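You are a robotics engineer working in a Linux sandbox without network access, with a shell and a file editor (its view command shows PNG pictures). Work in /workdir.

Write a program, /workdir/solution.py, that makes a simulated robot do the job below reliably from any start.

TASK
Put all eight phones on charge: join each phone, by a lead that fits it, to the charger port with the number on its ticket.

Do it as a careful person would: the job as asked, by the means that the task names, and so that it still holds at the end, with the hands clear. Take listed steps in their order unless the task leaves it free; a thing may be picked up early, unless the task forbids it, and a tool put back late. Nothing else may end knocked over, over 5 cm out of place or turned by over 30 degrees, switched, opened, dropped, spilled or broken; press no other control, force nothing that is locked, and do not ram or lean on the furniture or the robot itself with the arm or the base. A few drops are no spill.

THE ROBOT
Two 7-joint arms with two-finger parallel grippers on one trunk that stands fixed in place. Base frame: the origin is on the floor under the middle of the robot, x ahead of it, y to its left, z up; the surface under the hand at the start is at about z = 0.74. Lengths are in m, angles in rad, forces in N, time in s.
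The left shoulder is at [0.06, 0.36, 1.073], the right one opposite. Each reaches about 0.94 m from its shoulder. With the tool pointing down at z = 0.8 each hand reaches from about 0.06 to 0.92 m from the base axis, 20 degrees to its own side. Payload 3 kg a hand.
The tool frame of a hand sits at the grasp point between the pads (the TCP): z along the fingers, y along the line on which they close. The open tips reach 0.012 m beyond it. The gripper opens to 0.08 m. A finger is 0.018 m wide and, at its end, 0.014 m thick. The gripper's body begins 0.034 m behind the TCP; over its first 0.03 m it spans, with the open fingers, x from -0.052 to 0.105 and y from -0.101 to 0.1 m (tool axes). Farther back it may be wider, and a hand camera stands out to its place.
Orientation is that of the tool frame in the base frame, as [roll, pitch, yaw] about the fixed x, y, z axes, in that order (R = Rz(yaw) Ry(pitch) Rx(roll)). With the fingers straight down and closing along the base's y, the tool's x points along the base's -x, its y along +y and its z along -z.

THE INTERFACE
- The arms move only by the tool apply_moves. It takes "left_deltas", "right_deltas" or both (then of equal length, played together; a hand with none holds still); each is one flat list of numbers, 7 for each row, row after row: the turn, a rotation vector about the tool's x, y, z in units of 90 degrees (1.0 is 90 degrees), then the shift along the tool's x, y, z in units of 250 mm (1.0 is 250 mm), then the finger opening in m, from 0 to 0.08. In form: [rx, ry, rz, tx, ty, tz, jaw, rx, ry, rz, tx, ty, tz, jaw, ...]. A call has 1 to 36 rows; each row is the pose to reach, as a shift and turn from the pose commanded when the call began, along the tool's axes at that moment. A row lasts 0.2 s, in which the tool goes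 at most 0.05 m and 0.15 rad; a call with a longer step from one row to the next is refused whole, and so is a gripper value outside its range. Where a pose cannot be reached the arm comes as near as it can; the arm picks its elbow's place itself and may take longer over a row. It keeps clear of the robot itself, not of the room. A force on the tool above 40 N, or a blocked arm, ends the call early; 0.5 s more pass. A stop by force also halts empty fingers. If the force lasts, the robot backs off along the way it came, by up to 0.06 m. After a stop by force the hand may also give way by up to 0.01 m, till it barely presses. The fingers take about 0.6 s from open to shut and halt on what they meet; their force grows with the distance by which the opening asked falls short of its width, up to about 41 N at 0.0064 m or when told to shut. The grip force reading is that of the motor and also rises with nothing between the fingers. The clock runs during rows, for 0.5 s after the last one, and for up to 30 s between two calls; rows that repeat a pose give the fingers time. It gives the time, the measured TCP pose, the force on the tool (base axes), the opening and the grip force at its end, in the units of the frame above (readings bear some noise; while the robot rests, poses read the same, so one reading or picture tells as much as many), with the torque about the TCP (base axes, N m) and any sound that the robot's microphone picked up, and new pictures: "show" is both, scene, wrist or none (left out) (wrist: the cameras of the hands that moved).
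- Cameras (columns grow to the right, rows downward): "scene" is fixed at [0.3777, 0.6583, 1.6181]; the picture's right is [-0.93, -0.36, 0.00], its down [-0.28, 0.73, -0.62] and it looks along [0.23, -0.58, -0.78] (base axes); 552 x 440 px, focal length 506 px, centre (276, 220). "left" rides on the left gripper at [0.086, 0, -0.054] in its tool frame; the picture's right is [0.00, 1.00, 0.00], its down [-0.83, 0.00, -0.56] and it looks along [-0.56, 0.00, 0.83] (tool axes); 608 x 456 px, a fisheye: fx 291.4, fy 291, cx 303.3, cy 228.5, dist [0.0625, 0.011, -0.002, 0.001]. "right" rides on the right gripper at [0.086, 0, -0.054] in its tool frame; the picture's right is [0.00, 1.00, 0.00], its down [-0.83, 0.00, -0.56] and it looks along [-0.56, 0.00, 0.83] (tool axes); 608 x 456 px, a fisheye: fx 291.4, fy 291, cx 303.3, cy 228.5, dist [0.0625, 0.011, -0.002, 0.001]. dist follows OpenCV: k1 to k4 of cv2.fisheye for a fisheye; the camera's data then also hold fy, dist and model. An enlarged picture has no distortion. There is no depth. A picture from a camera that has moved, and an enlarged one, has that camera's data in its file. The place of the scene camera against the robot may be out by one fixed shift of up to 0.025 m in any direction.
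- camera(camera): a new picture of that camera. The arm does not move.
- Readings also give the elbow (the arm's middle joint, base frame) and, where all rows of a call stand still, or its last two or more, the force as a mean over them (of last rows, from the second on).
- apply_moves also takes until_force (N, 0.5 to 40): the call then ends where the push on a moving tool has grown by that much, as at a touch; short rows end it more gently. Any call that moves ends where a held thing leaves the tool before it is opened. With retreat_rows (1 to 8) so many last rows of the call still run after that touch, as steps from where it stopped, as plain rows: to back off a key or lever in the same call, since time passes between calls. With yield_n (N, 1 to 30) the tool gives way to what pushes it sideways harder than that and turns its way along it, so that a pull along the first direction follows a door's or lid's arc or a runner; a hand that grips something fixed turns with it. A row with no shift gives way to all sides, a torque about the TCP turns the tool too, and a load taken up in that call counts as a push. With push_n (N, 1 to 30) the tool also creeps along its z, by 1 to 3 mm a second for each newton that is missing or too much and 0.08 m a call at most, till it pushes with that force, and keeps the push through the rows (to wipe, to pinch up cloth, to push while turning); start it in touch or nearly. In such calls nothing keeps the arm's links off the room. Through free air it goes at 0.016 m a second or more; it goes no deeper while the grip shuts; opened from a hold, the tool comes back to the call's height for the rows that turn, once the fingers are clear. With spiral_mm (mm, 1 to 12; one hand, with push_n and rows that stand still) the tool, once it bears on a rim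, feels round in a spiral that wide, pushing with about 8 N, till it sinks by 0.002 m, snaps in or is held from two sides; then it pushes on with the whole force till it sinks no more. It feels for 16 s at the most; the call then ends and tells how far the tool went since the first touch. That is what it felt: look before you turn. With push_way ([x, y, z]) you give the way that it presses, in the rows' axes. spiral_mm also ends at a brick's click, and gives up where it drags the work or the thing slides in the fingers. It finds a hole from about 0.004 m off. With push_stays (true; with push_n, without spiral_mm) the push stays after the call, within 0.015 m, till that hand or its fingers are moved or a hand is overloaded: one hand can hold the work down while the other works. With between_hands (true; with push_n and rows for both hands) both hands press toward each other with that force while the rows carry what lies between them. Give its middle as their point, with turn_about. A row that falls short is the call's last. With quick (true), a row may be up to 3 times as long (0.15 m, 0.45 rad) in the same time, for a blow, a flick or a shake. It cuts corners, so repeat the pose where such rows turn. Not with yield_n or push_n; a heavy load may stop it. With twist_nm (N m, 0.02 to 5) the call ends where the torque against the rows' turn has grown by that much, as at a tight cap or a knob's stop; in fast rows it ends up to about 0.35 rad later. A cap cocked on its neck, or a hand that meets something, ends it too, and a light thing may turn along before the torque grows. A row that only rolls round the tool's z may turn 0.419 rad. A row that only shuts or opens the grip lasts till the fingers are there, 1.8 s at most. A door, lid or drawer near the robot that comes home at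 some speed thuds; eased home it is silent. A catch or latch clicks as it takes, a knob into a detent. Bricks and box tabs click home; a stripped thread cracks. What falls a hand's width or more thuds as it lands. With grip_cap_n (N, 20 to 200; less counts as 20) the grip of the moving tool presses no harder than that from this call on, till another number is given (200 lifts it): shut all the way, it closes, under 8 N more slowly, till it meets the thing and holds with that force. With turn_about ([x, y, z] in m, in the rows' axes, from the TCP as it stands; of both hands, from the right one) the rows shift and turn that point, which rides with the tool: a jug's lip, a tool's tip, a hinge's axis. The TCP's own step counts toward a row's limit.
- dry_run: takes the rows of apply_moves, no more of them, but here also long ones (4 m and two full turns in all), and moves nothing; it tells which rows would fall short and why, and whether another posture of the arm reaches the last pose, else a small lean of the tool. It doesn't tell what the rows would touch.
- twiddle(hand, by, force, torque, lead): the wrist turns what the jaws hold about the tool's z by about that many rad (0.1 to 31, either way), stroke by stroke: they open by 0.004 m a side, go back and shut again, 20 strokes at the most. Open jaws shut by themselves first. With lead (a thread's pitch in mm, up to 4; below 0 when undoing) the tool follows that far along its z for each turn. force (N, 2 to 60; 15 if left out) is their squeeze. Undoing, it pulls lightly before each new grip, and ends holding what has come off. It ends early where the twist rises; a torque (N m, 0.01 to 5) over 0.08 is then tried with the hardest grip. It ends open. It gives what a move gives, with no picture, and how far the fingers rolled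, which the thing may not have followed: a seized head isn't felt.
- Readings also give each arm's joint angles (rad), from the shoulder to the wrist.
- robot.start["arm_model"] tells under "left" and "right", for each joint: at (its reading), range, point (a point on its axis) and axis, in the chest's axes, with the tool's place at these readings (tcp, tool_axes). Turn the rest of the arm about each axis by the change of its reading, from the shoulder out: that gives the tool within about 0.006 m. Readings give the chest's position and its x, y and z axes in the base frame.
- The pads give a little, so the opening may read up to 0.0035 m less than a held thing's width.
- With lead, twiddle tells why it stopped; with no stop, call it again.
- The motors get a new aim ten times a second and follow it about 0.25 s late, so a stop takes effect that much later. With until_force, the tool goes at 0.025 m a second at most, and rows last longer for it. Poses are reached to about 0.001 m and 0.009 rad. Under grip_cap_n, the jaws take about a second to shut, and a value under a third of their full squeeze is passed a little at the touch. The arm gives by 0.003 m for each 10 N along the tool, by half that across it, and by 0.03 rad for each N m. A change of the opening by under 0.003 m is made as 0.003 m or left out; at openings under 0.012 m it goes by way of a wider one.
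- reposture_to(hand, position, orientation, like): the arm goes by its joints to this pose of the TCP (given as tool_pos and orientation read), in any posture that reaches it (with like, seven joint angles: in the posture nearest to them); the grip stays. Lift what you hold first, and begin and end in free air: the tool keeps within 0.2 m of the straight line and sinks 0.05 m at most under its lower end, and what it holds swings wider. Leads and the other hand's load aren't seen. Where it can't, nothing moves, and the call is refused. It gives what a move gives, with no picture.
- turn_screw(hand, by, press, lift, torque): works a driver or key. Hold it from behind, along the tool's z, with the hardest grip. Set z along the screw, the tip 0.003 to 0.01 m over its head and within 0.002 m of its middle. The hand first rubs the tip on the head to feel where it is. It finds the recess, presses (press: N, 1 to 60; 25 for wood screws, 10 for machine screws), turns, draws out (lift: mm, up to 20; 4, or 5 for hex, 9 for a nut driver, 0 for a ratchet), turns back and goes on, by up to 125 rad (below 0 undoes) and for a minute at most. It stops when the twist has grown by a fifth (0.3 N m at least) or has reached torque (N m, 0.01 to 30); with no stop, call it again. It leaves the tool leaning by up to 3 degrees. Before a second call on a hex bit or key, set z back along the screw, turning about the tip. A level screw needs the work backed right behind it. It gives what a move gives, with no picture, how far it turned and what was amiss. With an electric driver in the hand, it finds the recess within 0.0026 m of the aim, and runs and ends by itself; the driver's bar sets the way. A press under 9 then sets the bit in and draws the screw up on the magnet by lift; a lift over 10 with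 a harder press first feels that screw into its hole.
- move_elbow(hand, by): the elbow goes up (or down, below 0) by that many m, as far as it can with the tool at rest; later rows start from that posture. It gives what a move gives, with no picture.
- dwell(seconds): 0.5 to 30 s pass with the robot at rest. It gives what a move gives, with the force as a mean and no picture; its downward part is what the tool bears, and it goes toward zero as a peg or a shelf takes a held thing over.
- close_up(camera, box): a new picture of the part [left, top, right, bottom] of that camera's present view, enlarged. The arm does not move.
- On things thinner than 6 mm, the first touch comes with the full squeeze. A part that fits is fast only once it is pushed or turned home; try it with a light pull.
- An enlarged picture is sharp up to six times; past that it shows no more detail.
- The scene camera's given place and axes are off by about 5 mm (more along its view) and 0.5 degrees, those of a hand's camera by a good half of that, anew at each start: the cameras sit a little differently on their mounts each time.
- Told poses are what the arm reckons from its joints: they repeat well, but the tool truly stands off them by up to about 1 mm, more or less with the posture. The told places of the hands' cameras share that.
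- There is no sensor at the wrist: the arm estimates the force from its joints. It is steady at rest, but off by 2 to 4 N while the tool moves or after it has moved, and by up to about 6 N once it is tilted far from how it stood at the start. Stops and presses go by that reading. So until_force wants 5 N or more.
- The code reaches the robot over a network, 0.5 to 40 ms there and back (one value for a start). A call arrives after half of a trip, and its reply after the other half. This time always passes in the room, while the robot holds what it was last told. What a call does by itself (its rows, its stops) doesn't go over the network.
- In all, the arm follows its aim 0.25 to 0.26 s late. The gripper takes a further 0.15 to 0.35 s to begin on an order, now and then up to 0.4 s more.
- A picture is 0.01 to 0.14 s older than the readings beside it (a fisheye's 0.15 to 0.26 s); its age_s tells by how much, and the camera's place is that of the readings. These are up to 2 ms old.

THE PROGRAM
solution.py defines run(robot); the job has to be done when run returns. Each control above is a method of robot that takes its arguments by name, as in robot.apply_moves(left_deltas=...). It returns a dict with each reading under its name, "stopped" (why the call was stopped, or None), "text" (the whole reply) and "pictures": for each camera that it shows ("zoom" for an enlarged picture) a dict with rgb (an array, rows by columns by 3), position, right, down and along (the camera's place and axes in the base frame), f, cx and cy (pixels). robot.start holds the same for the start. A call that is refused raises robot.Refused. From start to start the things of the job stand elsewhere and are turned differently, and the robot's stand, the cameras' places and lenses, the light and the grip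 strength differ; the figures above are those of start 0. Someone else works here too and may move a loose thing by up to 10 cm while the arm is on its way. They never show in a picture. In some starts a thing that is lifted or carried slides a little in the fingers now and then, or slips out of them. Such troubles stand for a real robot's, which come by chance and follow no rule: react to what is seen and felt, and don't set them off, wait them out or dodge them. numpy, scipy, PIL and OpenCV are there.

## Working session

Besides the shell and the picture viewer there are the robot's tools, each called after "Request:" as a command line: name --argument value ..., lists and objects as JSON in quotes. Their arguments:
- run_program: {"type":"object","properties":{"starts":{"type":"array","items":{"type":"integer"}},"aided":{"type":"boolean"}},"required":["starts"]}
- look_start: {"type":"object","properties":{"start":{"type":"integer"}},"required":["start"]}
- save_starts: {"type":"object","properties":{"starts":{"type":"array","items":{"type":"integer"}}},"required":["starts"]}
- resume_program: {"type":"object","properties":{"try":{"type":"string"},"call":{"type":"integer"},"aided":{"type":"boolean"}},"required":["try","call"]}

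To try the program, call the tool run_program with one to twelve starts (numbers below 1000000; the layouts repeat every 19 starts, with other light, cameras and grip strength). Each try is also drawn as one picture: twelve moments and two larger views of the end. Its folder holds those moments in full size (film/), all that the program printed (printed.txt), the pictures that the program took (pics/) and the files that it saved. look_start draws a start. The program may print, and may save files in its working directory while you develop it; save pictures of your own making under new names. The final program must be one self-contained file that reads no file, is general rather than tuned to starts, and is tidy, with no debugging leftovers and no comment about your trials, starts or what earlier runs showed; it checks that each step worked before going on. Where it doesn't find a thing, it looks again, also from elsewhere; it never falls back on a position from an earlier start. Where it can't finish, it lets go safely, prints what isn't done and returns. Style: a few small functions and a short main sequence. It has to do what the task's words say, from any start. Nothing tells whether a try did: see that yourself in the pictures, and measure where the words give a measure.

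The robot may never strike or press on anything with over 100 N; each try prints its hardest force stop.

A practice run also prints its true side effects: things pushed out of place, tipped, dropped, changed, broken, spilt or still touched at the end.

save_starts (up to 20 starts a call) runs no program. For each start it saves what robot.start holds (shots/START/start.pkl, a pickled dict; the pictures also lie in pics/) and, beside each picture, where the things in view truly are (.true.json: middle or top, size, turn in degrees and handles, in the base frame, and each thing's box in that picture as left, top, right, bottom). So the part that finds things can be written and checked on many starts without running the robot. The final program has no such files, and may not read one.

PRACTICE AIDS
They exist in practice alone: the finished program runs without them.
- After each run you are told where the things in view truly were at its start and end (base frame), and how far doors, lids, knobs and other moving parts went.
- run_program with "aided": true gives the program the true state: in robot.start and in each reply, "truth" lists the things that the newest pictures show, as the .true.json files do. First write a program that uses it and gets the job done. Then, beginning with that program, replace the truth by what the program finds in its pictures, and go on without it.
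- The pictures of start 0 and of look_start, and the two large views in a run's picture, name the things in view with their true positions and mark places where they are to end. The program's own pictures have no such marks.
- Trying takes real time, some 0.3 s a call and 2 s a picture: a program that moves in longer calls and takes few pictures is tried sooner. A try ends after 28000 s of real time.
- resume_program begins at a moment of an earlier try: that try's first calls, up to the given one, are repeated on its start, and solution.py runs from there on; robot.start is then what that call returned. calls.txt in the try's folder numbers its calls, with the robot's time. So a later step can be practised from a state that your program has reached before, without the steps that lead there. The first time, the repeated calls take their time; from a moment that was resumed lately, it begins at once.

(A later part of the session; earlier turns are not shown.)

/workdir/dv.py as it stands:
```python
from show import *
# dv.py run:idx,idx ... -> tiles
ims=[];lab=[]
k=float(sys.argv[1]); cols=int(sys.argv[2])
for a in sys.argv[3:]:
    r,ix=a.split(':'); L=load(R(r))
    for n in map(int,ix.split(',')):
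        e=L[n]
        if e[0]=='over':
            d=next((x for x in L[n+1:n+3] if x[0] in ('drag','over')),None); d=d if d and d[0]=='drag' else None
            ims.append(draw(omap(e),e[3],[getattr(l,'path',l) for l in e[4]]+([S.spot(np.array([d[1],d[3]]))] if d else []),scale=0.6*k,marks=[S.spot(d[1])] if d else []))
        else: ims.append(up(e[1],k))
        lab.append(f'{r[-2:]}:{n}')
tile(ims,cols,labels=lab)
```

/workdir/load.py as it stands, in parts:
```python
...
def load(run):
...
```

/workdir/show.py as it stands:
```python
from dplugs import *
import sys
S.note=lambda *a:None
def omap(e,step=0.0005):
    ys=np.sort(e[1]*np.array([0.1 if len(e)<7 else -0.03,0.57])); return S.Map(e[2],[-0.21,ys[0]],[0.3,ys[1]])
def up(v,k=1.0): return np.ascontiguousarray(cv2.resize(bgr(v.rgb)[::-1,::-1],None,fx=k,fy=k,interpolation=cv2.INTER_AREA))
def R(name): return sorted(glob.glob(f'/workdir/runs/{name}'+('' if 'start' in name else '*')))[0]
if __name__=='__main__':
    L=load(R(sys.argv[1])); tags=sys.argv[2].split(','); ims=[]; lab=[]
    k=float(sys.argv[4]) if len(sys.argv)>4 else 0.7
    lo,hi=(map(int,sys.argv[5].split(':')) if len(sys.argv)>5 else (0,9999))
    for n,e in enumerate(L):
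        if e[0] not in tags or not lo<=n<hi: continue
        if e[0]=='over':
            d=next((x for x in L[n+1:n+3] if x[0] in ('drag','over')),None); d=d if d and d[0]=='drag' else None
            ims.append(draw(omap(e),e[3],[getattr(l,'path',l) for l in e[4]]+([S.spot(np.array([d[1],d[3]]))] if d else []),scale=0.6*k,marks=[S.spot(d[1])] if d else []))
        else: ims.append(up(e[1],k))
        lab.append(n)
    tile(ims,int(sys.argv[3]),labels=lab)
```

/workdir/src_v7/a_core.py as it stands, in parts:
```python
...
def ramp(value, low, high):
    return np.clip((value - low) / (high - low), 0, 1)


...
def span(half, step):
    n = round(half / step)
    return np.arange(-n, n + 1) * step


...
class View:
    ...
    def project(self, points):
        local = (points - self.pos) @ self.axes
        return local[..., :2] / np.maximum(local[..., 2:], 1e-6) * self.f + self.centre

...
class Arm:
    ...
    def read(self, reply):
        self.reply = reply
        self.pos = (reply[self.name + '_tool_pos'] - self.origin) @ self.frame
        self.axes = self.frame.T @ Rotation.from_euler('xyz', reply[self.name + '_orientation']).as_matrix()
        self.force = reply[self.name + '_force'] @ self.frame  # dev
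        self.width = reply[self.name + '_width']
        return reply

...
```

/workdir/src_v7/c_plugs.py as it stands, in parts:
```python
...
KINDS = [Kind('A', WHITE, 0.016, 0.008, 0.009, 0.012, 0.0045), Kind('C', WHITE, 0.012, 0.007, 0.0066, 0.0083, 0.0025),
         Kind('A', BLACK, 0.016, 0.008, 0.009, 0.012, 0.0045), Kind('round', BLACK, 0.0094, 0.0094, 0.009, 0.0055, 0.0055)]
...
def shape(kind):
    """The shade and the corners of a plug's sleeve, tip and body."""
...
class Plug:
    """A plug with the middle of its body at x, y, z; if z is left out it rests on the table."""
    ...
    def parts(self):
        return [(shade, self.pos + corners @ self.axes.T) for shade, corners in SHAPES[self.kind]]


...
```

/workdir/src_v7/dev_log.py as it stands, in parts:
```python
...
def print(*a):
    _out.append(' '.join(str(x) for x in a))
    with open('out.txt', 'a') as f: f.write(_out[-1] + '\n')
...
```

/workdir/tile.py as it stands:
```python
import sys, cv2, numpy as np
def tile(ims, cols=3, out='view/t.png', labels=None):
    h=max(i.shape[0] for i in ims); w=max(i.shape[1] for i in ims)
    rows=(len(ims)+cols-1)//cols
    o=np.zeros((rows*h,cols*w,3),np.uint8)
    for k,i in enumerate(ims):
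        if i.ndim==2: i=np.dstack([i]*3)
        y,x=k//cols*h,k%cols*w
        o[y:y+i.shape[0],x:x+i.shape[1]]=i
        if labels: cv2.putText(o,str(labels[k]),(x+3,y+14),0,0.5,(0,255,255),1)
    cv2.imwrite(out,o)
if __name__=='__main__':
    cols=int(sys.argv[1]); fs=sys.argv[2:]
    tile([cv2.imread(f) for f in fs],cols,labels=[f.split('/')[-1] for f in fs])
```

View /workdir/view/t.png

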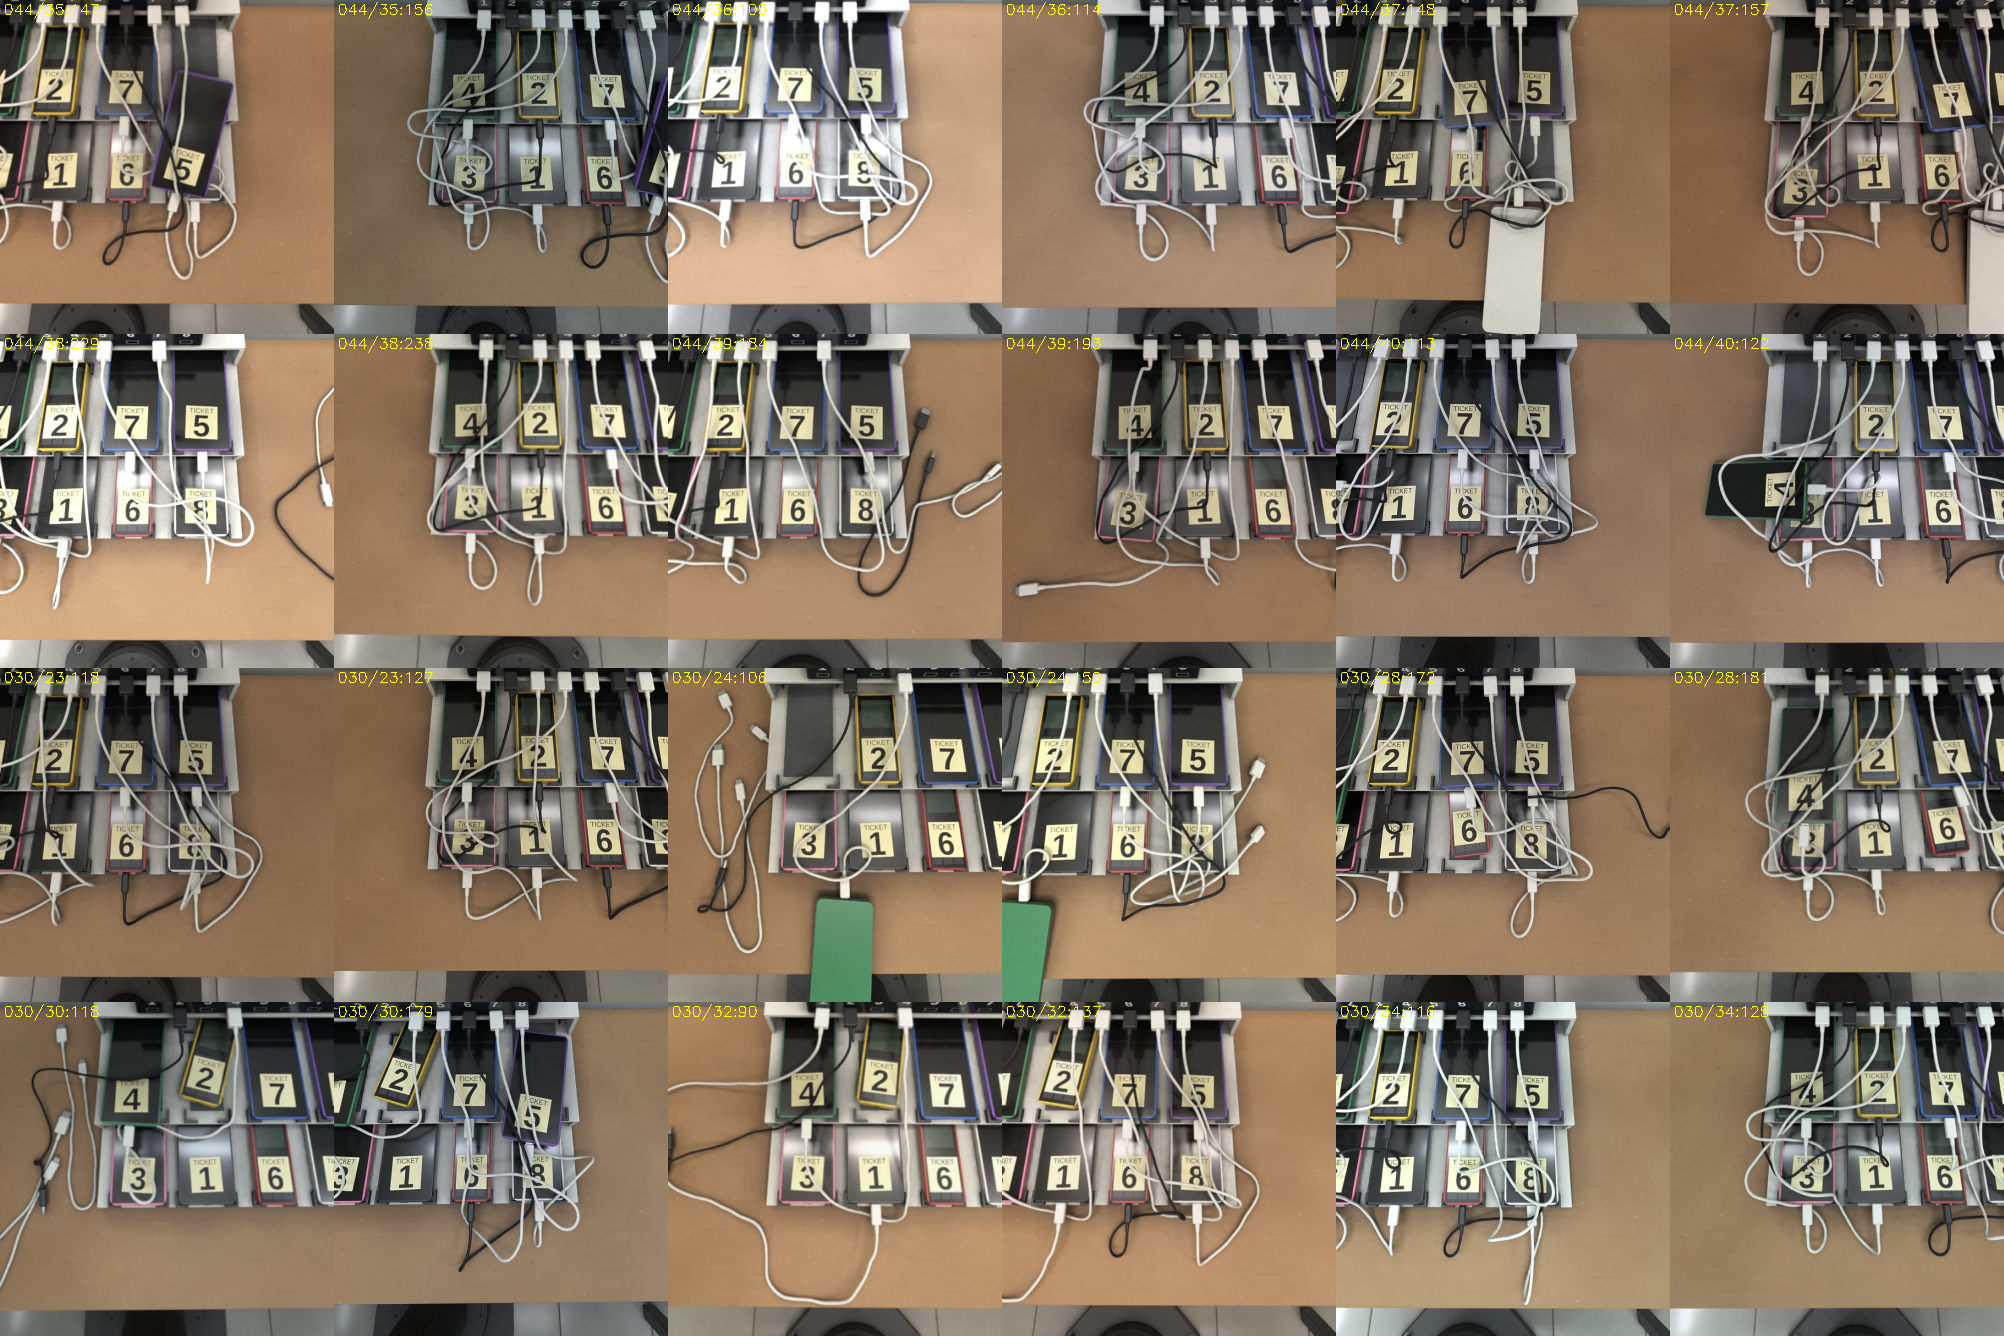

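```bash
cd /workdir
cat dcheck.py; cat load.py | head -40; python - <<'E'
from show import *
ims=[];lab=[]
for d in sorted(glob.glob('runs/053_*')):
    L=load(d)
    cs=[(n,e) for n,e in enumerate(L) if e[0]=='check'][-16:]
    for n,e in cs:
        blk=e[3]=='round' or (e[3]=='A' and min(abs(e[2][1]-0.08),abs(e[2][1]+0.048))<0.003)
        if blk or (d.endswith('43') and n>120 and abs(e[2][1])>0.1): ims.append(cv2.resize(up(e[1]),(260,260))); lab.append(d[-2:]+':%d'%n)
tile(ims,8,labels=lab)
E
```

```text
from show import *
ims=[];lab=[]
for a in sys.argv[1:]:
  for r in sorted(glob.glob('/workdir/runs/'+a+'*')):
    L=load(r)
    for n,e in enumerate(L):
        if e[0]!='check': continue
        _,view,port,name,_=e
        ph=(abs(port[1]-0.044)<0.002 and port[0]<0.2 and port[0]>0.05)
        kind=[k for k in S.KINDS if k.name==name][0]
        if name=='A' and int(round((0.112-port[1])/0.032))+1 in (2,6): kind=S.KINDS[2]
        pic=S.Outlines(view,port,0.0004)
        sc=[max(S.match(pic,S.Plug(kind,port[0]+x-S.BODY,port[1]+y-0.016*yaw,yaw,z=port[2])) for x in S.span(0.003,0.001) for y in S.span(0.001,0.0005)) for yaw in (0,0.2,-0.2,0.3,-0.3)]
        e0=S.find_port(view,port,name)[1]
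        print(r[-11:],n,name,kind.shade,'%.2f %.2f empty %.2f'%(sc[0],max(sc[1:]),e0),flush=True)
        if sc[0]<0.3 or max(sc[1:])>sc[0]: ims.append(cv2.resize(up(view,1),(200,170))); lab.append('%s:%d %.2f'%(r[-2:],n,sc[0]))
tile(ims,8,labels=lab)
import pickle, glob, cv2, numpy as np, types, os
from tile import tile
np.set_printoptions(precision=4, suppress=True, linewidth=170)
S = types.ModuleType('S')
for f in sorted(glob.glob('/workdir/src/[a-h]_*.py')):
    exec(compile(open(f).read(), f, 'exec'), S.__dict__)
S.note=lambda *a:None
class LazyView(S.View):
    def __init__(self): pass
    def __getattr__(self, k):
        if k == 'rgb':
            self.rgb = np.ascontiguousarray(cv2.imread(self.path)[:, :, ::-1]); return self.rgb
        raise AttributeError(k)
def load(run):
    run = glob.glob(run)[0] if not os.path.isdir(run) else run
    zs = sorted(glob.glob(run + '/pics/*_zoom.png'), key=lambda f: int(os.path.basename(f).split('_')[0]))
    class U(pickle.Unpickler):
        def persistent_load(self, pid):
            if pid[0] == 'view':
                v = LazyView(); v.__dict__.update(pid[1]); v.path = zs[v.index] if v.index < len(zs) else None; return v
            if pid[0] == 'lead': return S.Lead(*pid[1])
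            if pid[0] == 'phone': return pid[1]
            if pid[0] == 'kind': return S.KINDS[pid[1]%4]
            o = object.__new__(getattr(S, pid[1])); o.__dict__.update(pid[2])
            if pid[1]=='Plug' and 'roll' not in o.__dict__: o.roll=o.pitch=0.
            return o
    return U(open(run + '/log.pkl', 'rb')).load()
def bgr(a): return np.ascontiguousarray(np.clip(a, 0, 255).astype(np.uint8)[..., ::-1])
def survey(i): return load(glob.glob(f'/workdir/runs/00[678]_start{i}')[0])
```

View /workdir/view/t.png

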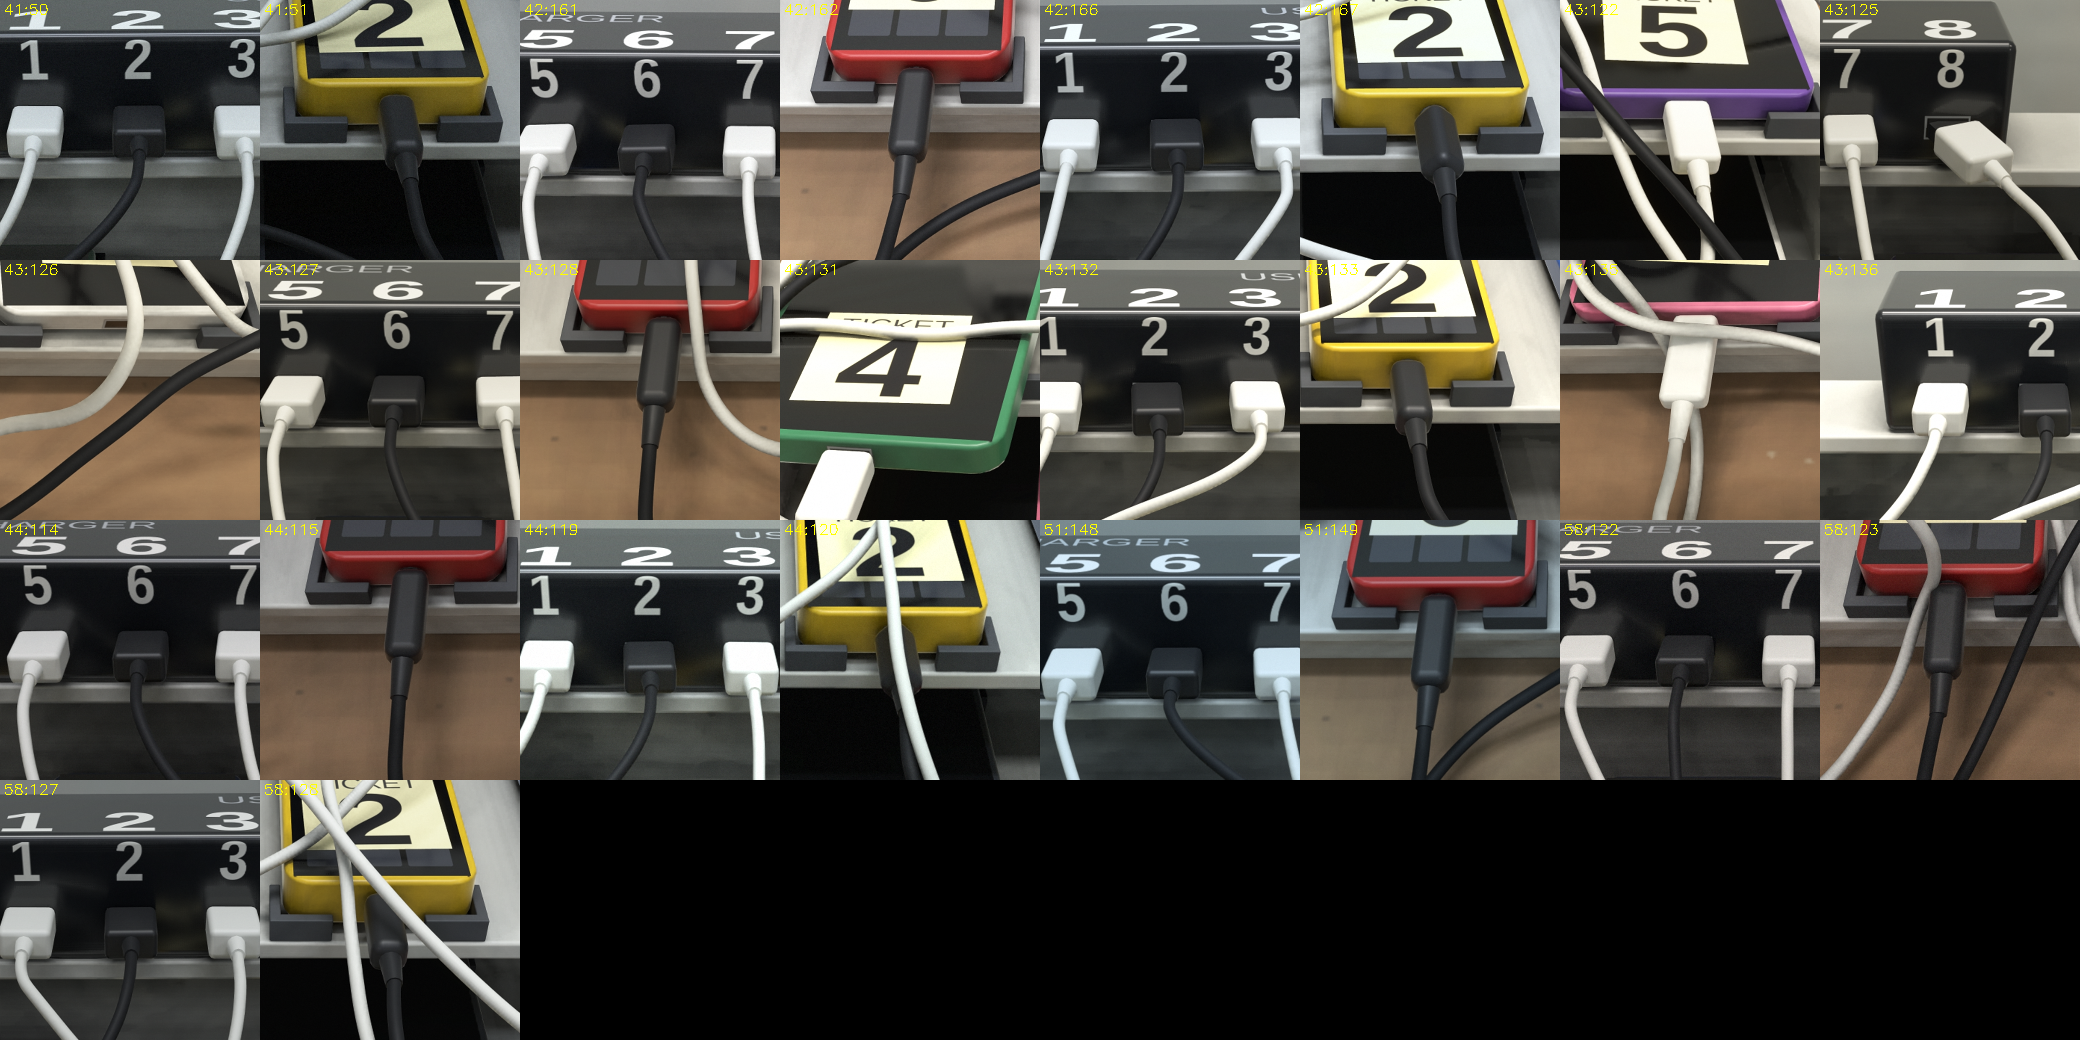

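```bash
cd /workdir && cat > dseat.py <<'E'
from show import *
from scipy import ndimage
def seat_score(view, kind, port, show=None):
    scale = np.linalg.norm(port - view.pos) / view.f / 0.00025
    logs = np.log(cv2.resize(np.float32(view.rgb), None, fx=scale, fy=scale, interpolation=cv2.INTER_AREA) + 8)
    dx, dy = (ndimage.gaussian_filter(logs, (1.2, 1.2, 0), order) for order in ((0, 1, 0), (1, 0, 0)))
    best=(0,)
    for x, y, z in S.product(S.span(0.003,0.001), S.span(0.0015,0.0005), S.span(0.0005,0.0005)):
        body = S.Plug(kind, port[0] + x - S.BODY, port[1] + y, 0, z=port[2]+z).parts()[2][1]
        hull = cv2.convexHull(np.float32((view.project(body) + 0.5) * scale - 0.5))[:, 0] @ [1, 1j]
        hull = np.r_[hull, hull[0]]
        reach = np.r_[0, np.cumsum(abs(np.diff(hull)))]
        pts = np.interp(np.linspace(0, reach[-1], 81), reach, hull)
        along = np.diff(pts) / abs(np.diff(pts)); pts = (pts[1:] + pts[:-1]) / 2
        r, c = np.clip(np.int32(pts.imag+.5), 0, logs.shape[0]-1), np.clip(np.int32(pts.real+.5), 0, logs.shape[1]-1)
        g = (dx[r, c] + 1j * dy[r, c]) / along[:, None]
        s = np.mean(S.ramp(np.linalg.norm(g.imag,axis=1) - 3 * np.linalg.norm(g.real,axis=1), 0, 0.03))
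        best = max(best, (s, x, y, z))
    return best
if __name__=='__main__':
  rows=[]
  for a in sys.argv[1:]:
    for r in sorted(glob.glob('/workdir/runs/'+a+'*')):
      if not os.path.exists(r+'/log.pkl'): continue
      for n,e in enumerate(load(r)):
        if e[0]!='check': continue
        view,port,name=e[1:4]
        kind=[k for k in S.KINDS if k.name==name][0]
        if name=='A' and int(round((0.112-port[1])/0.032))+1 in (2,6): kind=S.KINDS[2]
        rows.append((seat_score(view,kind,port),S.KINDS.index(kind),r[-11:-8]+'/'+r[-2:]+':%d'%n,view))
  rows.sort(key=lambda r:r[0])
  for k in range(4): print(S.KINDS[k][:2],np.percentile([r[0][0] for r in rows if r[1]==k],[0,5,10,25,50,90]).round(2))
  tile([cv2.resize(up(r[3]),(200,180)) for r in rows[:60]],10,labels=['%s %.2f'%(r[2],r[0][0]) for r in rows[:60]])
E
time python dseat.py 044 053
```

```text
('A', 0) [0.38 0.69 0.79 0.85 0.87 0.9 ]
('C', 0) [0.08 0.16 0.24 0.6  0.74 0.85]
('A', 1) [0.62 0.67 0.69 0.71 0.77 0.82]
('round', 1) [0.42 0.43 0.45 0.48 0.51 0.57]
real	0m9.293s
user	0m9.076s
sys	0m0.365s
```

View /workdir/view/t.png

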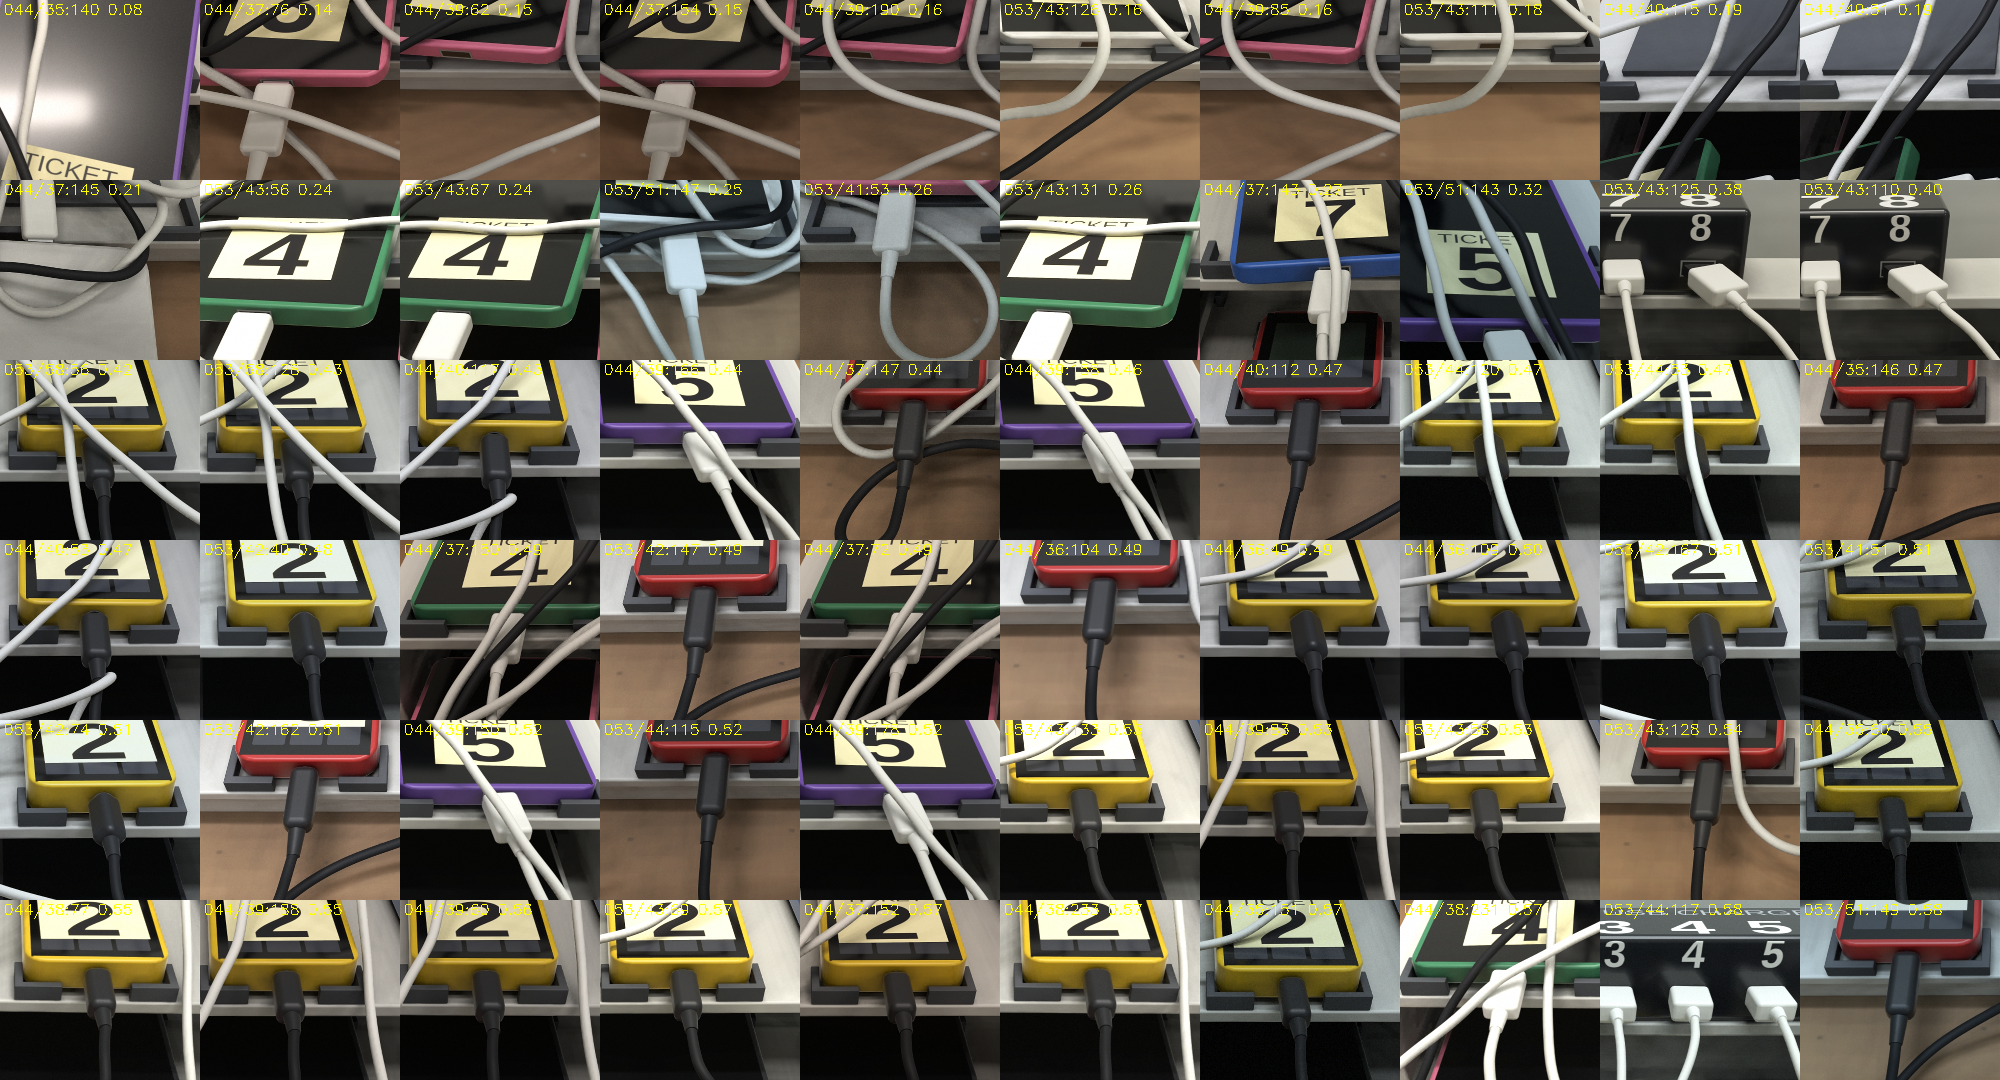

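```bash
cd /workdir && python dv.py 0.85 4 053_start43:56,60 044_start37:76,143,145 053_start51:143,147 053_start41:53; grep -n "heard" runs/053_start4[13]/out.txt runs/044_start3[57]/out.txt runs/044_start40/out.txt | grep -v snap | cut -c1-200
```

```text
runs/053_start43/out.txt:114:  !! 471.1 left [0.1927 0.1115 0.1435] stopped in row 6 (left hand): the force on the tool changed by as much as was asked; the commanded pose now lies on the row's line, 
runs/053_start43/out.txt:115:push 9 True [-1.2 -0.1  0.6] ['heard: thud']
runs/053_start43/out.txt:116:push 24 True [ 2.  -0.  -0.8] ['heard: thud']
runs/053_start43/out.txt:129:  !! 516.4 left [0.1831 0.1126 0.1429] None ['heard: pop']
runs/053_start43/out.txt:132:push 9 True [ 2.6  0.2 -0.5] ['heard: thud', 'heard: pop']
runs/053_start43/out.txt:155:push 9 True [ 0.1 -0.9  0.5] ['heard: thud']
runs/053_start43/out.txt:185:push 9 True [ 2.1  0.4 -0.6] ['heard: thud']
runs/053_start43/out.txt:196:push 9 True [3.5 0.3 0.6] ['heard: thud']
runs/053_start43/out.txt:209:push 9 True [ 2.4  0.2 -0.1] ['heard: thud']
runs/053_start43/out.txt:219:push 9 True [2.5 0.1 0.9] ['heard: thud']
runs/053_start43/out.txt:237:push 9 True [ 3.5 -0.2 -0.2] ['heard: thud']
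runs/053_start43/out.txt:246:push 9 True [2.  0.4 0.2] ['heard: thud']
runs/053_start43/out.txt:254:  !! 882.8 right [-0.0402 -0.2916  0.0365] stopped in row 9 (right hand): the force on the tool passed its limit at 49 N (the readings are from after the stop); the comman
runs/053_start43/out.txt:277:push 9 True [ 3.2  0.3 -0.2] ['heard: thud']
runs/053_start43/out.txt:286:push 9 True [ 4.8  0.2 -0.4] ['heard: thud']
runs/044_start35/out.txt:265:  !! 961.9 right [ 0.191  -0.0475  0.1433] None ['heard: thud']
runs/044_start35/out.txt:266:push 9 True [ 0.7 -0.2  0.3] ['heard: thud']
runs/044_start35/out.txt:267:push 24 True [ 2.7 -0.6 -0.3] ['heard: thud']
runs/044_start35/out.txt:268:push 33 False [ 9.  -0.8 -2.8] ['heard: thud']
runs/044_start35/out.txt:270:push 9 True [ 6.6 -0.2  0.3] ['heard: thud']
runs/044_start35/out.txt:271:push 24 True [ 7.1  0.9 -0. ] ['heard: thud']
runs/044_start35/out.txt:272:push 33 False [ 9.6  0.1 -2.7] ['heard: thud']
runs/044_start35/out.txt:278:push 9 True [14.2 -0.2  0.5] ['heard: thud']
runs/044_start35/out.txt:279:push 24 False [15.1 -0.6  0.6] ['heard: thud']
runs/044_start35/out.txt:281:push 9 False [16.1 -0.8 -1.5] ['heard: thud']
runs/044_start35/out.txt:282:push 24 False [17.1 -0.8 -1.8] ['heard: thud']
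runs/044_start35/out.txt:284:push 9 True [13.6 -0.4  0.3] ['heard: thud']
runs/044_start35/out.txt:285:push 24 False [13.8 -0.3  0.4] ['heard: thud']
runs/044_start35/out.txt:297:push 9 True [ 3.3 -0.6  0.3] ['heard: thud']
runs/044_start35/out.txt:298:push 24 True [ 4.4 -0.7  0.2] ['heard: thud']
runs/044_start35/out.txt:308:push 9 True [ 4.2 -0.8 -0.3] ['heard: thud']
runs/044_start37/out.txt:298:  !! 1170.8 right [ 0.05   -0.3293  0.2007] None ['heard: thud']
runs/044_start37/out.txt:316:push 9 True [5.8 0.6 0.4] ['heard: thud']
```

View /workdir/view/t.png

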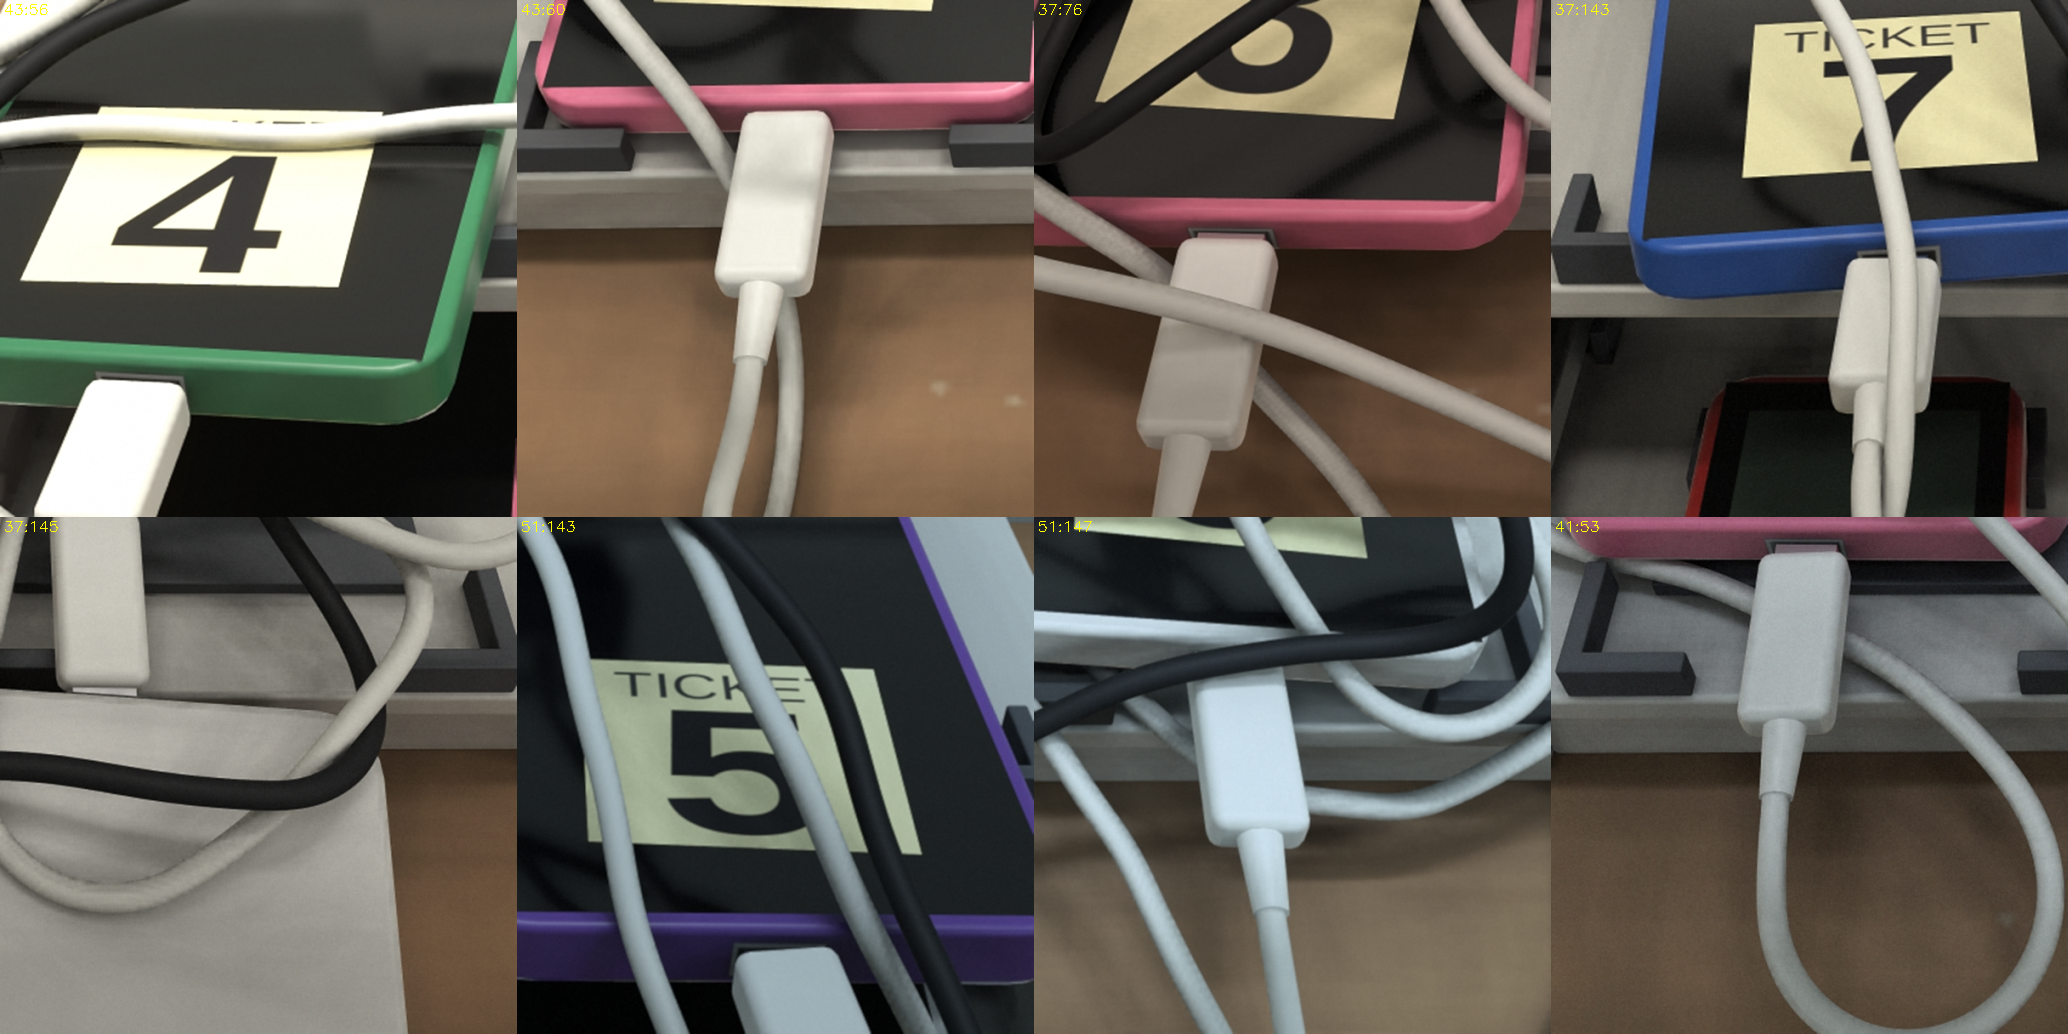

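```bash
cd /workdir && python - <<'E'
from show import *
import re
ims=[];lab=[]
J={'053_start43':[4],'044_start37':[3,7,8],'053_start51':[4,5,8],'053_start41':[3],'044_start35':[5],'044_start40':[4]}
for r,js in J.items():
    L=load(R(r)); ins=re.findall(r'== in (\d) (\d) (\d+)',open(R(r)+'/out.txt').read())
    ds=[(n,e) for n,e in enumerate(L) if e[0]=='done']
    for (n,e),(p,end,t) in zip(ds,ins):
        if end=='1' and (int(p) in js or (r[-2:] in('43',) and p not in '26')):
            im=up(e[1]); h,w=im.shape[:2]; ims.append(cv2.resize(im[h//8:h*5//8,w//4:w*3//4],(400,400))); lab.append(f"{r[-2:]}:{n} ph{p} {'J' if int(p) in js else ''} t{t}")
tile(ims,5,labels=lab)
E
```

```text
(no output)
```

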